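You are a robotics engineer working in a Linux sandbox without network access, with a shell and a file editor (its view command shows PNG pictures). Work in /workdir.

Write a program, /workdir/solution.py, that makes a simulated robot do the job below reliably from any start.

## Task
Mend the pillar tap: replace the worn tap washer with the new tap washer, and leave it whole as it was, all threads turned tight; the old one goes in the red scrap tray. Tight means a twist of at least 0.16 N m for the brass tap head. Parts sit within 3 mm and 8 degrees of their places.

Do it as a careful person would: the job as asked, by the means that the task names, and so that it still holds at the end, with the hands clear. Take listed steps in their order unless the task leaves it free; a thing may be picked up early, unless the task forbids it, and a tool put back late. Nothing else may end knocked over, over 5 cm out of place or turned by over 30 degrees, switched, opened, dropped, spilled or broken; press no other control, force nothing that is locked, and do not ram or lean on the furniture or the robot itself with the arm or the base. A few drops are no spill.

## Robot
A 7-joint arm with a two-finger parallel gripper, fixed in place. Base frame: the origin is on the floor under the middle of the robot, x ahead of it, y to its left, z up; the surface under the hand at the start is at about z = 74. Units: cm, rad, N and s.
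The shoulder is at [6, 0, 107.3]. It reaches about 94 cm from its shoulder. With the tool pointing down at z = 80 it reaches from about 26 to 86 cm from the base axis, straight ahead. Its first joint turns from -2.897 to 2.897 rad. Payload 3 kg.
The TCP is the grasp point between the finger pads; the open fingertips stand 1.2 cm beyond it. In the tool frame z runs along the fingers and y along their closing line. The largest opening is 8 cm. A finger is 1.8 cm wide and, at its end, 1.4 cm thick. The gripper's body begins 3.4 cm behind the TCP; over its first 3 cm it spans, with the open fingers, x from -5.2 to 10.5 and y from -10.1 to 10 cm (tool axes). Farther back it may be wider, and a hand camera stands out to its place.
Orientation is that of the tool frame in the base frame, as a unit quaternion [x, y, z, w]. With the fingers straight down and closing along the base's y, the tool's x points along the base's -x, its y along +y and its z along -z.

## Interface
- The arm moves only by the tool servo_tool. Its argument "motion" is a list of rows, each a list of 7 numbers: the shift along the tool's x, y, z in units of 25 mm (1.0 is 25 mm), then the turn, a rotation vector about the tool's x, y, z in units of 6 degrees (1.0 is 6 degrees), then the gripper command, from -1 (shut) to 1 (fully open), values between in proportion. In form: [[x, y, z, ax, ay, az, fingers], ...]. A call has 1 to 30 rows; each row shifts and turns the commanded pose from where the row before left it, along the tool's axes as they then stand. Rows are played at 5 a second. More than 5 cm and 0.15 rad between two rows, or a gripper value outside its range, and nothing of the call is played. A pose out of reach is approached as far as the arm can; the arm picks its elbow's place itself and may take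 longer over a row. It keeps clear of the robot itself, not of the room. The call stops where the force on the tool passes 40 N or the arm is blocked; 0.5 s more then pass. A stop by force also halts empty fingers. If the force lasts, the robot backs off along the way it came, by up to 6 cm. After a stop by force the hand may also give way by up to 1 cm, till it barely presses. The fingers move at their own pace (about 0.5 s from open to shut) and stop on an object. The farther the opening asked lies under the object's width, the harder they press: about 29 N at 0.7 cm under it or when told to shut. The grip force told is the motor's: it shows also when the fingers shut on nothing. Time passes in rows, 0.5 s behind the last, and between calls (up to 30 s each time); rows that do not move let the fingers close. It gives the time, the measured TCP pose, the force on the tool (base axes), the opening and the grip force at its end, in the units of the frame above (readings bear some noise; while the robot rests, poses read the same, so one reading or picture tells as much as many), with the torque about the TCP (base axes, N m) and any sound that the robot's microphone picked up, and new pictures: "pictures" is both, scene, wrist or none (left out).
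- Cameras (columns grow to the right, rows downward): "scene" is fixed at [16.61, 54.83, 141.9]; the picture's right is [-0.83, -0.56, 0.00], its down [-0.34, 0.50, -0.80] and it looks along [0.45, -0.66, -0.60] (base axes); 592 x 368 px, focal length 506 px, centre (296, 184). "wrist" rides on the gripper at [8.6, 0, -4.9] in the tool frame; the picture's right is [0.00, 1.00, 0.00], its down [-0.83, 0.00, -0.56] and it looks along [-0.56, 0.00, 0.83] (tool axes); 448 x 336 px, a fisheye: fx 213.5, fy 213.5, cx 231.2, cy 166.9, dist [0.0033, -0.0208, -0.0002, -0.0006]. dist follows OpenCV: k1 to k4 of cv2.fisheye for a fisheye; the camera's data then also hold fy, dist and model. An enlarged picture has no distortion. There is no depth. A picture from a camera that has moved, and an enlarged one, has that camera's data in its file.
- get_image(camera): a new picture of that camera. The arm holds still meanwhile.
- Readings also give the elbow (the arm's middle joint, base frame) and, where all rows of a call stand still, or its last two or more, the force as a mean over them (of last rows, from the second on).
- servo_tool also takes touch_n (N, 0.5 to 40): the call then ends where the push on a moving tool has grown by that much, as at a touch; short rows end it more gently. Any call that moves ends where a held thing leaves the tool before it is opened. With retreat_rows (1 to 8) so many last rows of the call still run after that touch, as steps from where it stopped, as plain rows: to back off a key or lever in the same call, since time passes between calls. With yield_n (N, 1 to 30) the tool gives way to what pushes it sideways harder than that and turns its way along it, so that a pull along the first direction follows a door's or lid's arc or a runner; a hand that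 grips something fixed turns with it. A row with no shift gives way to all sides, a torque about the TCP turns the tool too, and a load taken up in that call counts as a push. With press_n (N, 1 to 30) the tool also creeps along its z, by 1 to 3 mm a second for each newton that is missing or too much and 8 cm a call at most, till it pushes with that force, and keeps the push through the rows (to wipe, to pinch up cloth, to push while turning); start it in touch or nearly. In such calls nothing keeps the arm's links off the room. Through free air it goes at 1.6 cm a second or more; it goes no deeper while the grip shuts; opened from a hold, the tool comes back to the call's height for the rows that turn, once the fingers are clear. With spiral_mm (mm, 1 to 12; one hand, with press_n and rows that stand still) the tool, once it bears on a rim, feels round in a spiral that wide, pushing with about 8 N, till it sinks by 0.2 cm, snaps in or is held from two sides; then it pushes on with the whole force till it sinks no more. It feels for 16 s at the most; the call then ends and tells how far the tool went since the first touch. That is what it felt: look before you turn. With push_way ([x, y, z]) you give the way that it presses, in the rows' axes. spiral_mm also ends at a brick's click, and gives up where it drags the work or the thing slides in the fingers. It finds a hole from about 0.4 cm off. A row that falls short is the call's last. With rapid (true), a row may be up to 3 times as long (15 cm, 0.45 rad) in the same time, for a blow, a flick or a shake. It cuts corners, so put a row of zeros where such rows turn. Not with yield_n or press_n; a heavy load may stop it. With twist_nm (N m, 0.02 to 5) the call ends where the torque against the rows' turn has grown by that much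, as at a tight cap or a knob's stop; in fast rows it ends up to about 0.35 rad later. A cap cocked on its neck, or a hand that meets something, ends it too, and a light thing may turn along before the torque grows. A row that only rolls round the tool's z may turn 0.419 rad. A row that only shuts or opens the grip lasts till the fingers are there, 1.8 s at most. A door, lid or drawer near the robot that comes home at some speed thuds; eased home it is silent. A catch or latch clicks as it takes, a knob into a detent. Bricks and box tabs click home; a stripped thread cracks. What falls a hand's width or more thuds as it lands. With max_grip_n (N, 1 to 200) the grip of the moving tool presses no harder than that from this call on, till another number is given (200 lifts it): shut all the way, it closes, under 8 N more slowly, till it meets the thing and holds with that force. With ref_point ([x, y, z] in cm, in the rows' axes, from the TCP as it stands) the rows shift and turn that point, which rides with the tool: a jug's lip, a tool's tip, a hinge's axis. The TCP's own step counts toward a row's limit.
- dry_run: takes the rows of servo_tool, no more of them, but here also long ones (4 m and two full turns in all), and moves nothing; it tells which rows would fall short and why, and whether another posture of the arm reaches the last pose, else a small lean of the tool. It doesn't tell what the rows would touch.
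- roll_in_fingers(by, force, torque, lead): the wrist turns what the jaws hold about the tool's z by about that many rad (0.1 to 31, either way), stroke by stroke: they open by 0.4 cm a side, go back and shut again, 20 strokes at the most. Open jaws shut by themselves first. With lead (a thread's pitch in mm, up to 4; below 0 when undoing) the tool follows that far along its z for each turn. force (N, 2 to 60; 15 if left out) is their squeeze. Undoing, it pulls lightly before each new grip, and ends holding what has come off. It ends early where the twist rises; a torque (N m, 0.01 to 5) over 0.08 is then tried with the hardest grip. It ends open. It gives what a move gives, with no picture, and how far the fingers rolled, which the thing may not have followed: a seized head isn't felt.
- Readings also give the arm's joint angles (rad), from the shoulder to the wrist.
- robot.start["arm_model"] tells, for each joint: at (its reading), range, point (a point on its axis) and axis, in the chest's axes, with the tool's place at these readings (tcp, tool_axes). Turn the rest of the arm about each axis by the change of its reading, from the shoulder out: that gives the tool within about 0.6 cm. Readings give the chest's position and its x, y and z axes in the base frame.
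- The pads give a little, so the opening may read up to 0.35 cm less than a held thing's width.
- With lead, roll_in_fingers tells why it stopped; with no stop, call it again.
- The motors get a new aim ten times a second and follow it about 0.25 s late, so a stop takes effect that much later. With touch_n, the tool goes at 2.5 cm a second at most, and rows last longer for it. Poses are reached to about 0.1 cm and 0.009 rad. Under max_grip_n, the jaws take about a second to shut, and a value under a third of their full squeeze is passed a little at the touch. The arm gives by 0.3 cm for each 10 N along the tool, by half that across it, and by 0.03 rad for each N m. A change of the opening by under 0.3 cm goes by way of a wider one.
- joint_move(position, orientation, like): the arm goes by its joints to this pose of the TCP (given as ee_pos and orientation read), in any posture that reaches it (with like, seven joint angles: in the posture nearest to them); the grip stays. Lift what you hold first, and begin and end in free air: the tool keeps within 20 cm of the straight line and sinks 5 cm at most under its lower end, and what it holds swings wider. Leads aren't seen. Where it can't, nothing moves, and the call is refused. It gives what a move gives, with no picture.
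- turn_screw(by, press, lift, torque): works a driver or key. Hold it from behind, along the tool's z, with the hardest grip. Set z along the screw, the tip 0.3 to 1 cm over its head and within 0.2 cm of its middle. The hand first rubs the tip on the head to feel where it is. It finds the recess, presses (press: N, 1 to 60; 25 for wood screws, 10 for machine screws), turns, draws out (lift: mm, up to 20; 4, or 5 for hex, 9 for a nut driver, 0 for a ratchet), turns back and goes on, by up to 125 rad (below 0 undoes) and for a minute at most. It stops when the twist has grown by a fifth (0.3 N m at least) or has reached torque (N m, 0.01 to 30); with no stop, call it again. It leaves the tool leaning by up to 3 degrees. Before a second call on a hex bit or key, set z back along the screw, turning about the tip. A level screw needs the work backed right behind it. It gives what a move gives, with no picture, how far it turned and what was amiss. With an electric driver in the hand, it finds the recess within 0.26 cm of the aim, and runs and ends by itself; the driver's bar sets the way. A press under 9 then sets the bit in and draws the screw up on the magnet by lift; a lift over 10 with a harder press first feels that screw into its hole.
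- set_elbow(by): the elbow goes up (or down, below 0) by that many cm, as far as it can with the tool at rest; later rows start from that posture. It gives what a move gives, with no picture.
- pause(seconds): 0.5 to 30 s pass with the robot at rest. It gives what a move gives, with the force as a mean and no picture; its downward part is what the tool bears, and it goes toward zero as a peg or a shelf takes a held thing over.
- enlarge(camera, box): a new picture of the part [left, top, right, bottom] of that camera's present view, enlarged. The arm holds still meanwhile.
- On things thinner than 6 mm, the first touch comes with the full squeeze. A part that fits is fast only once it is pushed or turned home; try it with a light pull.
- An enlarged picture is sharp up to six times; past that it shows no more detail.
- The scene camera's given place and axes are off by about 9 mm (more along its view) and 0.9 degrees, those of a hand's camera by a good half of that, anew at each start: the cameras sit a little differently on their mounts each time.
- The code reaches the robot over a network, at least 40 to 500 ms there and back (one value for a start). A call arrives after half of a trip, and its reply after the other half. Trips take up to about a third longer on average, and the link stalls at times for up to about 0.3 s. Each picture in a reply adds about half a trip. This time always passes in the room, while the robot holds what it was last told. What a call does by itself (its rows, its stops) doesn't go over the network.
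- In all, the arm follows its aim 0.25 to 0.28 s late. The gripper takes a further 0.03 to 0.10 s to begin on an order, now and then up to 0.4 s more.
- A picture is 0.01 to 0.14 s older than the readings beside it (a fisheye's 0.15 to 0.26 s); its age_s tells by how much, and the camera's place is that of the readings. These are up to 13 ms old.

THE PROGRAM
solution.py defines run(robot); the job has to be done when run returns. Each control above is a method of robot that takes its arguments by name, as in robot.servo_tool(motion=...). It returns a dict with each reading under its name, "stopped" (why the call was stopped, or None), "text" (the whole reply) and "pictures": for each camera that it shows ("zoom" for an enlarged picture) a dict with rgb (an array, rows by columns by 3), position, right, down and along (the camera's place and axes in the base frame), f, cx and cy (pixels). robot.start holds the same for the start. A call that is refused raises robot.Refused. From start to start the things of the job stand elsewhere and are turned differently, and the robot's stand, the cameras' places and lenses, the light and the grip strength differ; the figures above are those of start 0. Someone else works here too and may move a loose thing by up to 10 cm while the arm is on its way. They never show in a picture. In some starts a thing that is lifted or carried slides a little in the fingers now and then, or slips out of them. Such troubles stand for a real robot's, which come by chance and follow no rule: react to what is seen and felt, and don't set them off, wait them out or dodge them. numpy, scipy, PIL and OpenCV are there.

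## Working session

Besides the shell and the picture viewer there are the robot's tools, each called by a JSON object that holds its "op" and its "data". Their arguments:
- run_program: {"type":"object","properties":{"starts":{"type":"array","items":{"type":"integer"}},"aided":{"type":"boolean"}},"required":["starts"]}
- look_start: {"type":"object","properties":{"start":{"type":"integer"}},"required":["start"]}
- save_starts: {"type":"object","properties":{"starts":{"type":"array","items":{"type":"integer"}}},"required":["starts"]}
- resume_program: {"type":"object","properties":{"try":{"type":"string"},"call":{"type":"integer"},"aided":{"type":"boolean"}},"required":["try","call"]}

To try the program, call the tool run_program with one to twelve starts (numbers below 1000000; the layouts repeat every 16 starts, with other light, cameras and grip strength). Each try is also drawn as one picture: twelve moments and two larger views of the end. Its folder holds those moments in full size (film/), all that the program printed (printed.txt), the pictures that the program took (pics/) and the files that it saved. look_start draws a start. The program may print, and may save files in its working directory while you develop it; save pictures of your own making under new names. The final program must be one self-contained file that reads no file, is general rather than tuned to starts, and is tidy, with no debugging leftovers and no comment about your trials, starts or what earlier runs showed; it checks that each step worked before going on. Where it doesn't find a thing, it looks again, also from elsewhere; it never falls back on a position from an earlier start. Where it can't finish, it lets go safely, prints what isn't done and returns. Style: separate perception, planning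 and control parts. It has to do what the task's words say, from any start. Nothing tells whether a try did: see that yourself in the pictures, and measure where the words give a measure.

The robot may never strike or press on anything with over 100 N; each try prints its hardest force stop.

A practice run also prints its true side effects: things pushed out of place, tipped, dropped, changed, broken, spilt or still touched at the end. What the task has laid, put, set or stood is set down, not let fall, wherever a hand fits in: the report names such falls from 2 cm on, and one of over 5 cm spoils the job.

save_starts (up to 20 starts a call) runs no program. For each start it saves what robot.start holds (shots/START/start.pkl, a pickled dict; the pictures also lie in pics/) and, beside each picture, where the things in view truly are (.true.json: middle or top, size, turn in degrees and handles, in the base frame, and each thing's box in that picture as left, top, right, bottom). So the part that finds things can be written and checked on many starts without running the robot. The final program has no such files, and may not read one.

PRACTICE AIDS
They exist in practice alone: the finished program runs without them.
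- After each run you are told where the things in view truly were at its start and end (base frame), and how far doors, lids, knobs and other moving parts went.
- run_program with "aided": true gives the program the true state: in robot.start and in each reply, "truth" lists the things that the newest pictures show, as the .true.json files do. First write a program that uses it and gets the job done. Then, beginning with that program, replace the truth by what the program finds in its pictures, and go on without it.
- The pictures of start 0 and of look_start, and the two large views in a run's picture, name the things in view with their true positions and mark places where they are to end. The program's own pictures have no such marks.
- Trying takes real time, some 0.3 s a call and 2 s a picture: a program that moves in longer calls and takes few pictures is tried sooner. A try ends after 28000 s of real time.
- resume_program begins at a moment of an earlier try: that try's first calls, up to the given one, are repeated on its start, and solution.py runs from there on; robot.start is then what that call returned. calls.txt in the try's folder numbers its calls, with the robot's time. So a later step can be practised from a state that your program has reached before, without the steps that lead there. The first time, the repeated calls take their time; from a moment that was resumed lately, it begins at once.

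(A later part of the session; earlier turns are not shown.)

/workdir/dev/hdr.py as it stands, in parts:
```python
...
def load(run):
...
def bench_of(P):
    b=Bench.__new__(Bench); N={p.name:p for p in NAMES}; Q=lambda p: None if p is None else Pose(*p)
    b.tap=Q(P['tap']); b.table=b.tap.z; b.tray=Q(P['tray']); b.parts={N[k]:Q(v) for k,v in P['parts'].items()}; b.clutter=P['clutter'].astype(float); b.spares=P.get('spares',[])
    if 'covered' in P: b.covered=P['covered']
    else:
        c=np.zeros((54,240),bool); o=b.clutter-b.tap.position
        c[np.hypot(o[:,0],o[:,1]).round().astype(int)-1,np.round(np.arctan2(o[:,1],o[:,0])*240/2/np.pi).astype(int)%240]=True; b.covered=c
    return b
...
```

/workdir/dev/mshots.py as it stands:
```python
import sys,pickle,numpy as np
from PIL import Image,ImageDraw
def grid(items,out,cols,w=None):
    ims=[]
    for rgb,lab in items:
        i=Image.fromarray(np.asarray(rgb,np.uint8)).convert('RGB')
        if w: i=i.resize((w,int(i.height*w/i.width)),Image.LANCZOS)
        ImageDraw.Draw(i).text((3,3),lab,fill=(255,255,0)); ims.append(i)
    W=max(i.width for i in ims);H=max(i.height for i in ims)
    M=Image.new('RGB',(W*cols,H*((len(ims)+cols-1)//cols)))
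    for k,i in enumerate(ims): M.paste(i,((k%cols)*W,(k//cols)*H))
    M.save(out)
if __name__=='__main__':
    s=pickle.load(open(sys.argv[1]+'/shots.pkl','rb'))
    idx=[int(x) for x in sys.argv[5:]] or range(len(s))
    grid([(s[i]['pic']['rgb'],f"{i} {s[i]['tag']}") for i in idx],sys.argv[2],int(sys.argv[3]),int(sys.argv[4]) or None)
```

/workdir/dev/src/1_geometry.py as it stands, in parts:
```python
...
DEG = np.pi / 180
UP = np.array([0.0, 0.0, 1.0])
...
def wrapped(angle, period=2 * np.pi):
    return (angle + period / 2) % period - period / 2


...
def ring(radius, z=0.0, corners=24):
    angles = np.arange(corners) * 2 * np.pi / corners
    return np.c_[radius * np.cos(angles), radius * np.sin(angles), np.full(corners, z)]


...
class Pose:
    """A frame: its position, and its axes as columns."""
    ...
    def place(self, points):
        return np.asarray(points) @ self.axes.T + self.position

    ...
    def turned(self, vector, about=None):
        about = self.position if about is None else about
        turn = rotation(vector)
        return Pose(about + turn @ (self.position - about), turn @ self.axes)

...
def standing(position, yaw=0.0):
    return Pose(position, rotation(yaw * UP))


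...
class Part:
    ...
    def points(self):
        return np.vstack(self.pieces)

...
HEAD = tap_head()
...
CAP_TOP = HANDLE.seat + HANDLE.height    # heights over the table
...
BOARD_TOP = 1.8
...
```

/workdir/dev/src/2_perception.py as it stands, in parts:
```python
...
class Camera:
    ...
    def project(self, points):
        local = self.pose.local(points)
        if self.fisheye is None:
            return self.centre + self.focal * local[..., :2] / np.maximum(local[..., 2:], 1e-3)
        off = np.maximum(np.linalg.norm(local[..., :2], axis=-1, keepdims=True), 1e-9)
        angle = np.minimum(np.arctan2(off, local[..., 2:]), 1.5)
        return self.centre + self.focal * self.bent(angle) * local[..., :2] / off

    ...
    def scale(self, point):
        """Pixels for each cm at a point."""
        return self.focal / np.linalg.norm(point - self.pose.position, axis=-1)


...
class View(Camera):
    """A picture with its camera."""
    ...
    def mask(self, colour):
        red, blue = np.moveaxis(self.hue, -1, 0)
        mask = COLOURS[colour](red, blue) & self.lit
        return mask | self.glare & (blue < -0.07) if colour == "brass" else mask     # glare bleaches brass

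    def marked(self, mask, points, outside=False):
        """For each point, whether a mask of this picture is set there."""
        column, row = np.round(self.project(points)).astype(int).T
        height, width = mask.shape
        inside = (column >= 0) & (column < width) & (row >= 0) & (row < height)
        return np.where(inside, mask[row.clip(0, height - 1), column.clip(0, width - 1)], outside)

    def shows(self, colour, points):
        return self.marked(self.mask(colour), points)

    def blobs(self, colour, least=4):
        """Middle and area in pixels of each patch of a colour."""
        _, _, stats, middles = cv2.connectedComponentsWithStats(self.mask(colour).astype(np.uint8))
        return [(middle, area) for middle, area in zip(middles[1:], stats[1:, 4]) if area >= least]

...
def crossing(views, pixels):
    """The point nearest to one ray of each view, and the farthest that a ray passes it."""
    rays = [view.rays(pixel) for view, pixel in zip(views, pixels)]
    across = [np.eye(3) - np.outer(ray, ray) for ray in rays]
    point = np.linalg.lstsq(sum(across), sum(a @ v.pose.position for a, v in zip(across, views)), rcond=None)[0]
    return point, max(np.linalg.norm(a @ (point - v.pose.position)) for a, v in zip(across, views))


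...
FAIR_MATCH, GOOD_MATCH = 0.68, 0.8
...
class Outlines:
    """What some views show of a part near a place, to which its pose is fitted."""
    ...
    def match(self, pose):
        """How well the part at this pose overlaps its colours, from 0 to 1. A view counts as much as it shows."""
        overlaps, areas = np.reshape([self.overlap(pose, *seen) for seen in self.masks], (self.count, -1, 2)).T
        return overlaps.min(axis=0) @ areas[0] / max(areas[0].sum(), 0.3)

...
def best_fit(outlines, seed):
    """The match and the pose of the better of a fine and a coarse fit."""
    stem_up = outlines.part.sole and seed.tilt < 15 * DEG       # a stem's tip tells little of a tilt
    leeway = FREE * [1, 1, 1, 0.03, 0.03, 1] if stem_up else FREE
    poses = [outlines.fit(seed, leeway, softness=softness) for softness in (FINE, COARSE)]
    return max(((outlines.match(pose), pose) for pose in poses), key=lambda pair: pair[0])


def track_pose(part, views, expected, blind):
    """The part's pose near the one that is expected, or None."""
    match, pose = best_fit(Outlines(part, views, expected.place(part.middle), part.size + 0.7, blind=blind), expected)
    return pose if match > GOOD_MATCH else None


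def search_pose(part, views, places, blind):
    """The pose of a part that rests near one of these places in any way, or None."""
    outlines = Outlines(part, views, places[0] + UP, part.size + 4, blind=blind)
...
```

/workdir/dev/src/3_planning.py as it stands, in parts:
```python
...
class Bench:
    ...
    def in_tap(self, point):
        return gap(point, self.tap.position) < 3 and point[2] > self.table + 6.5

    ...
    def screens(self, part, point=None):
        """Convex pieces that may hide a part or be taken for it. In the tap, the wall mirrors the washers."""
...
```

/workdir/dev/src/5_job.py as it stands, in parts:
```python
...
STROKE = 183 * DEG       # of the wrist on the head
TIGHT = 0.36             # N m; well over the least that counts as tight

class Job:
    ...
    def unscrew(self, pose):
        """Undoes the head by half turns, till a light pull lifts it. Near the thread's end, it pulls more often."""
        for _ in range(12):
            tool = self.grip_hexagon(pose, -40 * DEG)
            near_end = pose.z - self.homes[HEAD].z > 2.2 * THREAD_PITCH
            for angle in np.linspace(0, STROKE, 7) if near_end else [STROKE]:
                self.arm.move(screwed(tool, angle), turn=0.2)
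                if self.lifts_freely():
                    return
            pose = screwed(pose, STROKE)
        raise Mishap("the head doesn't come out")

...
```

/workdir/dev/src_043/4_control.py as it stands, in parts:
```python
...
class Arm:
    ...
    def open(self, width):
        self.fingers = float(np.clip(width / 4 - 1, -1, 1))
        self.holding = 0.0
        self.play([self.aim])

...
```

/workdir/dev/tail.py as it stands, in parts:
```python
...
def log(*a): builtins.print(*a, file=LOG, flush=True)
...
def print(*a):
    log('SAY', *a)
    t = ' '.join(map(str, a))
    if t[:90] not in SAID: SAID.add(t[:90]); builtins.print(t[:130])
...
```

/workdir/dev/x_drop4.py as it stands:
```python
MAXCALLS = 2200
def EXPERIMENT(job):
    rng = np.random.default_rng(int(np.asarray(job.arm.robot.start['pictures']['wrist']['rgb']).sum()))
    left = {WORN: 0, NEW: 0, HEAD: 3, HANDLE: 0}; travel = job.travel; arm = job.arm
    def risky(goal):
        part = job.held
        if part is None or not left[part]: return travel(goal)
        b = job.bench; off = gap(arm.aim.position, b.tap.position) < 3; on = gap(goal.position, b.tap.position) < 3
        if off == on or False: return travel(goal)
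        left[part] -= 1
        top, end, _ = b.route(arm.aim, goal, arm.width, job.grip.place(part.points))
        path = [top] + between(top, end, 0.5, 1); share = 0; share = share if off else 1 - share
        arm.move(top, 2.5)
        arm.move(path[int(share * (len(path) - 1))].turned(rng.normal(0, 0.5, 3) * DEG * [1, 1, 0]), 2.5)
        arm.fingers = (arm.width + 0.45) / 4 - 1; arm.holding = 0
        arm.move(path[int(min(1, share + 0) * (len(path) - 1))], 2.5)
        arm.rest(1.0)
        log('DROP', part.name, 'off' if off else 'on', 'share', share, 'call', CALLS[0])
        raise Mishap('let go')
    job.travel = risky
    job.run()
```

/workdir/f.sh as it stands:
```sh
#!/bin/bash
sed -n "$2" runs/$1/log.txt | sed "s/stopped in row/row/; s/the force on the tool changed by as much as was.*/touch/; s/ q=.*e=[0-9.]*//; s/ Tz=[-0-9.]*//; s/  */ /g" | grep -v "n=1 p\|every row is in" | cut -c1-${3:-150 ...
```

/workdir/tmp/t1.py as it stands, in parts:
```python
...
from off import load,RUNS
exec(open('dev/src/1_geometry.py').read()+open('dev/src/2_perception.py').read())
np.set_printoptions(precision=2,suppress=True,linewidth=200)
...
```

```bash
cd /workdir && cat > tmp/t_yaw.py <<'P'
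exec(open('/workdir/dev/hdr.py').read())
import re,time,os
from multiprocessing import Pool
def one(run):
    out=[]
    try: S,P=load(run)
    except Exception as e: return out
    b=bench_of(P)
    for line in open(f'/workdir/runs/{run}/log.txt'):
        m=re.match(r'ESTt tap head at call (\d+) \[(.*?)\] err=.*tilt=([\d.]+)/([\d.]+) dyaw=([-\d.]+)',line)
        if not m or float(m[4])>3: continue
        c=int(m[1]); ss=[s for s in S if s['call']<=c and 'zoom' in s['tag']][-2:]
        K=ss[-1]['K']['brass tap head']; views=[s['view'] for s in ss]
        true=(K['yaw']+90)*DEG; pos=np.array(m[2].split(),float)
        b.parts={}
        blind=b.screens(HEAD,pos+HEAD.middle)
        o=Outlines(HEAD,views,pos+HEAD.middle,HEAD.size+0.7,blind=blind)
        row=[]
        for off in (0,10,20,30):
            seed=standing(pos+[0.05,0.05,0],true+off*DEG)
            fits=[best_fit(o,seed.turned(t*DEG*UP)) for t in (0,20,-20)]
            e=lambda f: wrapped(f[1].yaw-true,60*DEG)/DEG
            row.append((e(fits[0]),e(max(fits,key=lambda f:f[0]))))
        out.append((run,c,b.in_tap(pos+HEAD.middle),np.array(row)))
    return out
runs=[os.path.basename(d) for d in sorted(glob.glob('/workdir/runs/04[45]_start*'))]
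with Pool(2) as p: R=sum(p.map(one,runs),[])
for r in R: print(r[0],r[1],r[2],'single',r[3][:,0].round(0),'multi',r[3][:,1].round(0))
P
timeout 560 python tmp/t_yaw.py
```

```text
044_start1 100 True single [-1. -1. -1. -1.] multi [-1. -1. -1. -1.]
044_start12 101 True single [-0. -0. -0. -0.] multi [-0. -0. -0. -0.]
044_start12 381 False single [-0. -0. -0. -1.] multi [-0. -1. -0. -1.]
044_start12 464 True single [-1. -0. -0. 29.] multi [-0. -0. -0. -0.]
044_start13 102 True single [1. 1. 1. 1.] multi [1. 1. 1. 1.]
044_start2 102 True single [-1. -0.  0.  0.] multi [ 0. -0.  0. -0.]
044_start2 224 False single [-1. -1. -1. -1.] multi [-1. -1. -1. -1.]
044_start2 349 False single [-1. -1. -1. 26.] multi [-1. -1. -1. -1.]
044_start2 448 True single [-0. -0. -0.  0.] multi [-0. -0. -0. -0.]
044_start4 103 True single [-1.  0.  0.  0.] multi [-1. -1. -1. -1.]
044_start4 242 False single [ 0.  0.  0. -1.] multi [0. 0. 0. 0.]
044_start4 546 False single [ 0.  0.  1. 21.] multi [1. 0. 1. 0.]
044_start4 638 True single [-1. -0. -0. -0.] multi [-0. -0. -0. -0.]
044_start5 105 True single [-0.  0.  0. -0.] multi [0. 0. 0. 0.]
044_start5 188 False single [ -1.  -1.  -1. -20.] multi [-1. -1. -1. -1.]
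044_start5 408 False single [2. 2. 2. 2.] multi [2. 2. 2. 2.]
044_start5 554 False single [-1. -1. -1. -1.] multi [-1. -1. -1. -1.]
044_start5 649 True single [-1. -1. -1. -1.] multi [-1. -1. -1. -1.]
044_start6 104 True single [0. 0. 0. 0.] multi [0. 0. 0. 0.]
044_start6 1611 True single [1. 2. 2. 2.] multi [2. 2. 2. 2.]
044_start9 106 True single [-1.  1.  1.  1.] multi [-1. -1. -1. -1.]
044_start9 677 True single [-1. -0. -0. 29.] multi [-1. -1. -1. -1.]
045_start0 106 True single [-3. -2. -2. -3.] multi [-2. -2. -2. -2.]
045_start0 248 True single [ 0.  0.  0. 22.] multi [0. 0. 0. 0.]
045_start0 270 True single [-2. -2. -2. -3.] multi [-3. -2. -3. -2.]
045_start0 299 True single [-1. -1. -1. 23.] multi [-1. -1. -1. -1.]
045_start0 318 True single [-3. -2. -2. -3.] multi [-3. -3. -3. -3.]
045_start0 344 True single [-3. -3. -3. -3.] multi [-3. -3. -3. -3.]
045_start0 371 True single [-2. -1. -2. -2.] multi [-2. -2. -2. -2.]
045_start0 395 True single [-1. -1. -1. 20.] multi [-1. -1. -1. -1.]
045_start0 415 True single [-3. -3. -3. -3.] multi [-3. -3. -3. -3.]
045_start0 438 True single [-3. -2. -3. -3.] multi [-3. -2. -3. -2.]
045_start0 456 True single [-2. -2. -2. -3.] multi [-3. -2. -3. -2.]
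045_start0 473 True single [-2. -1. -1. 24.] multi [-2. -2. -2. -2.]
045_start0 492 True single [-2. -2. -2. -3.] multi [-2. -3. -2. -3.]
045_start0 520 True single [-2. -2. -1. -3.] multi [-2. -2. -2. -2.]
045_start0 540 True single [-3. -3. -3. -3.] multi [-3. -3. -3. -3.]
045_start0 569 True single [-3. -3. -3. -3.] multi [-3. -3. -3. -3.]
045_start0 596 True single [-2. -2. -2. -2.] multi [-2. -2. -2. -2.]
045_start0 653 True single [-1. -1. -1. -2.] multi [-2. -2. -2. -2.]
045_start0 674 True single [-1. -1. -1. -2.] multi [-1. -1. -1. -1.]
045_start0 698 True single [-1. -1. -1. -1.] multi [-1. -1. -1. -1.]
045_start0 722 True single [-2. -2. -2. -2.] multi [-2. -2. -2. -2.]
045_start0 750 True single [-1. -1. -0. 28.] multi [-1. -1. -1. -1.]
045_start0 770 True single [-2. -1. -1. 28.] multi [-2. -2. -2. -2.]
045_start10 102 True single [ 0.  0.  0. -0.] multi [0. 0. 0. 0.]
045_start10 478 True single [-0.  0.  0. -0.] multi [-0. -0. -0. -0.]
045_start11 103 True single [0. 0. 0. 1.] multi [0. 1. 0. 1.]
045_start11 257 True single [ -0.   1.   1. -10.] multi [-0. -0. -0. -0.]
045_start11 359 False single [0. 0. 0. 0.] multi [0. 0. 0. 0.]
045_start11 445 False single [-0. -0. -0. -0.] multi [-0. -0. -0. -0.]
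045_start11 543 True single [1. 1. 1. 2.] multi [1. 2. 1. 2.]
045_start7 103 True single [2. 2. 2. 2.] multi [2. 2. 2. 2.]
045_start7 224 True single [0. 0. 0. 0.] multi [ 0. -0.  0. -0.]
045_start7 252 True single [-1. -1. -1. -1.] multi [-1. -1. -1. -1.]
045_start7 279 True single [-0. -0. -0. -0.] multi [-0. -0. -0. -0.]
045_start7 306 True single [0. 0. 0. 0.] multi [0. 0. 0. 0.]
045_start7 362 True single [-0. -0. -0. -0.] multi [-0. -0. -0. -0.]
045_start7 388 True single [-1. -1. -1. -1.] multi [-1. -1. -1. -1.]
045_start7 413 True single [-0.  1.  1. 29.] multi [-1. -1. -1. -1.]
045_start7 435 True single [-1. -0. -0. 28.] multi [-0. -0. -0. -0.]
045_start7 500 True single [ -1.   2.   2. -24.] multi [2. 2. 2. 2.]
045_start7 534 False single [0. 1. 1. 1.] multi [0. 1. 0. 1.]
045_start7 683 False single [0. 0. 1. 1.] multi [ 0. -0.  0. -0.]
045_start7 783 True single [ 2.  2.  2. 30.] multi [2. 2. 2. 2.]
045_start8 104 True single [-1. -1. -1. -1.] multi [-1. -1. -1. -1.]
045_start8 217 True single [-1. -1. -1. -2.] multi [-1. -1. -1. -1.]
045_start8 243 True single [-2. -1. -1. -2.] multi [-1. -1. -1. -1.]
045_start8 269 True single [-1. -1. -0. -2.] multi [-1. -1. -1. -1.]
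045_start8 324 True single [-0. -0. -0. -0.] multi [-0. -0. -0. -0.]
045_start8 377 True single [1. 1. 1. 1.] multi [1. 1. 1. 1.]
045_start8 411 False single [-1. -1. -1. 24.] multi [-1. -1. -1. -1.]
045_start8 495 False single [-1. -0. -0. 26.] multi [-1. -1. -1. -1.]
045_start8 586 True single [-1. -0. -0. -0.] multi [-0. -0. -0. -0.]
```

```bash
cd /workdir && cp -r dev/src dev/src_045 && cat dev/ed.py && python - <<'P'
import re
def rep(f,a,b):
    s=open(f).read(); assert s.count(a)==1,(s.count(a),a); open(f,'w').write(s.replace(a,b))
rep('dev/src/2_perception.py','''    """The part's pose near the one that is expected, or None."""
    match, pose = best_fit(Outlines(part, views, expected.place(part.middle), part.size + 0.7, blind=blind), expected)
    return pose if match > GOOD_MATCH else None
''','''    """The part's pose near the one that is expected, or None."""
    outlines = Outlines(part, views, expected.place(part.middle), part.size + 0.7, blind=blind)
    spins = (0, 20, -20) if part is HEAD else (0,)      # a hexagon also fits fairly well with flats for corners
    fits = [best_fit(outlines, expected @ standing([0, 0, 0], spin * DEG)) for spin in spins]
    match, pose = max(fits, key=lambda pair: pair[0])
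    return pose if match > GOOD_MATCH else None
''')
rep('dev/src/5_job.py','''TIGHT = 0.36 ''','''PULLS = np.array([0, 3, 6, 15, 30, 60, 90, 120, 150, 183]) * DEG    # along a stroke; the small steps ease a jam
TIGHT = 0.36 ''')
rep('dev/src/5_job.py','''for angle in np.linspace(0, STROKE, 7) if near_end else [STROKE]:''','''for angle in PULLS if near_end else [STROKE]:''')
P
bash build.sh dev dev/x_drop4.py; awk 'length>120' dev/src/*.py
```

```text
import glob
def rep(old,new,count=1):
    hits=[p for p in sorted(glob.glob('/workdir/dev/src/*.py')) if old in open(p).read()]
    assert len(hits)==1,(hits,old)
    s=open(hits[0]).read(); assert count==0 or s.count(old)==count,(s.count(old),old)
    open(hits[0],'w').write(s.replace(old,new))
def cut(start,end,new):
    """replace from `start` up to (not including) `end`"""
    hits=[p for p in sorted(glob.glob('/workdir/dev/src/*.py')) if start in open(p).read()]
    assert len(hits)==1,(hits,start)
    s=open(hits[0]).read(); i=s.index(start); j=s.index(end,i+len(start)) if end else len(s)
    open(hits[0],'w').write(s[:i]+new+s[j:])
```

{"op": "run_program", "data": {"starts": [0,7,11], "aided": true}}

```text
start 0: the program ran to its end; ended at 818 s after 624 calls; force stops 0; side effects: none; picture: runs/047_start0/film.png
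truly, at the start (base frame, cm): new tap washer middle [49.8, 14.9, 75.7], turned 68.0 degrees; brass tap head middle [66.8, 9.0, 85.1], turned -90.0 degrees; cross handle middle [66.8, 9.0, 88.2], turned -90.0 degrees; scrap tray top [53.3, 2.9, 74.4], turned -118.0 degrees; red scrap tray middle [53.3, 2.9, 74.9], turned -118.0 degrees; red seal middle [56.8, -25.5, 74.6], turned -90.0 degrees; trap body middle [68.2, -24.5, 77.6], turned 0.0 degrees
truly, at the end (base frame, cm): brass tap head middle [66.8, 9.0, 85.1], turned -96.0 degrees; cross handle middle [66.8, 9.0, 88.2], turned -90.0 degrees; worn tap washer middle [53.3, 3.0, 76.1], turned -104.0 degrees; scrap tray top [53.3, 2.9, 74.4], turned -118.0 degrees; red scrap tray middle [53.3, 2.9, 74.9], turned -118.0 degrees; trap body middle [68.2, -24.5, 77.6], turned 0.0 degrees; red seal middle [56.8, -25.5, 74.6], turned -90.0 degrees; tap leaflet middle [88.3, 1.8, 87.3], turned -78.0 degrees
While trying to find the tap: no tap is in sight
While trying to take the head out: let go
While trying to take the head out: the part slid in the fingers
The tap is mended.

start 7: the program ran to its end; ended at 1012 s after 656 calls; force stops 0; side effects: none; picture: runs/047_start7/film.png
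truly, at the start (base frame, cm): new tap washer middle [53.0, 17.7, 75.7], turned -16.0 degrees; brass tap head middle [66.8, 9.0, 85.1], turned -90.0 degrees; cross handle middle [66.8, 9.0, 88.2], turned -90.0 degrees; scrap tray top [49.8, 1.2, 74.4], turned -117.0 degrees; red scrap tray middle [49.8, 1.2, 74.9], turned -117.0 degrees
truly, at the end (base frame, cm): brass tap head middle [66.8, 9.0, 85.1], turned -31.0 degrees; cross handle middle [66.8, 9.0, 88.2], turned -89.0 degrees; worn tap washer middle [49.9, 1.3, 76.1], turned -117.0 degrees; scrap tray top [49.8, 1.2, 74.4], turned -117.0 degrees; red scrap tray middle [49.8, 1.2, 74.9], turned -117.0 degrees; red seal middle [56.8, -25.5, 74.6], turned -90.0 degrees; trap body middle [68.2, -24.5, 77.6], turned 0.0 degrees
While trying to take the head out: let go
While trying to take the head out: the part slid in the fingers
The tap is mended.

start 11: the program ran to its end; ended at 1516 s after 1027 calls; force stops 0; side effects: none; picture: runs/047_start11/film.png
truly, at the start (base frame, cm): new tap washer middle [25.8, 68.1, 75.7], turned 27.0 degrees; brass tap head middle [47.9, 60.7, 85.1], turned -45.0 degrees; cross handle middle [47.9, 60.7, 88.2], turned -45.0 degrees; scrap tray top [54.4, 40.1, 74.4], turned -54.0 degrees
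truly, at the end (base frame, cm): brass tap head middle [47.9, 60.7, 85.1], turned 13.0 degrees; cross handle middle [47.9, 60.7, 88.2], turned 135.0 degrees; worn tap washer middle [54.4, 40.2, 76.1], turned -28.0 degrees; scrap tray top [54.4, 40.2, 74.4], turned -54.0 degrees; red scrap tray middle [54.4, 40.2, 74.9], turned -54.0 degrees; trap body middle [72.6, 38.0, 77.6], turned 45.0 degrees; red seal middle [65.3, 29.2, 74.6], turned -45.0 degrees; black sealing ring middle [72.7, 23.2, 75.2], turned -45.0 degrees; seal rest middle [72.7, 23.2, 74.5], turned -45.0 degrees; trap bottom middle [79.8, 30.3, 76.6], turned -45.0 degrees
While trying to take the handle off: the part slipped out of the fingers
While trying to take the head out: let go
While trying to take the head out: the part slid in the fingers
While trying to take the head out: the part slipped out of the fingers
While trying to screw the head in tight: the part slipped out of the fingers
While trying to push the handle on: the part slipped out of the fingers
The tap is mended.
```

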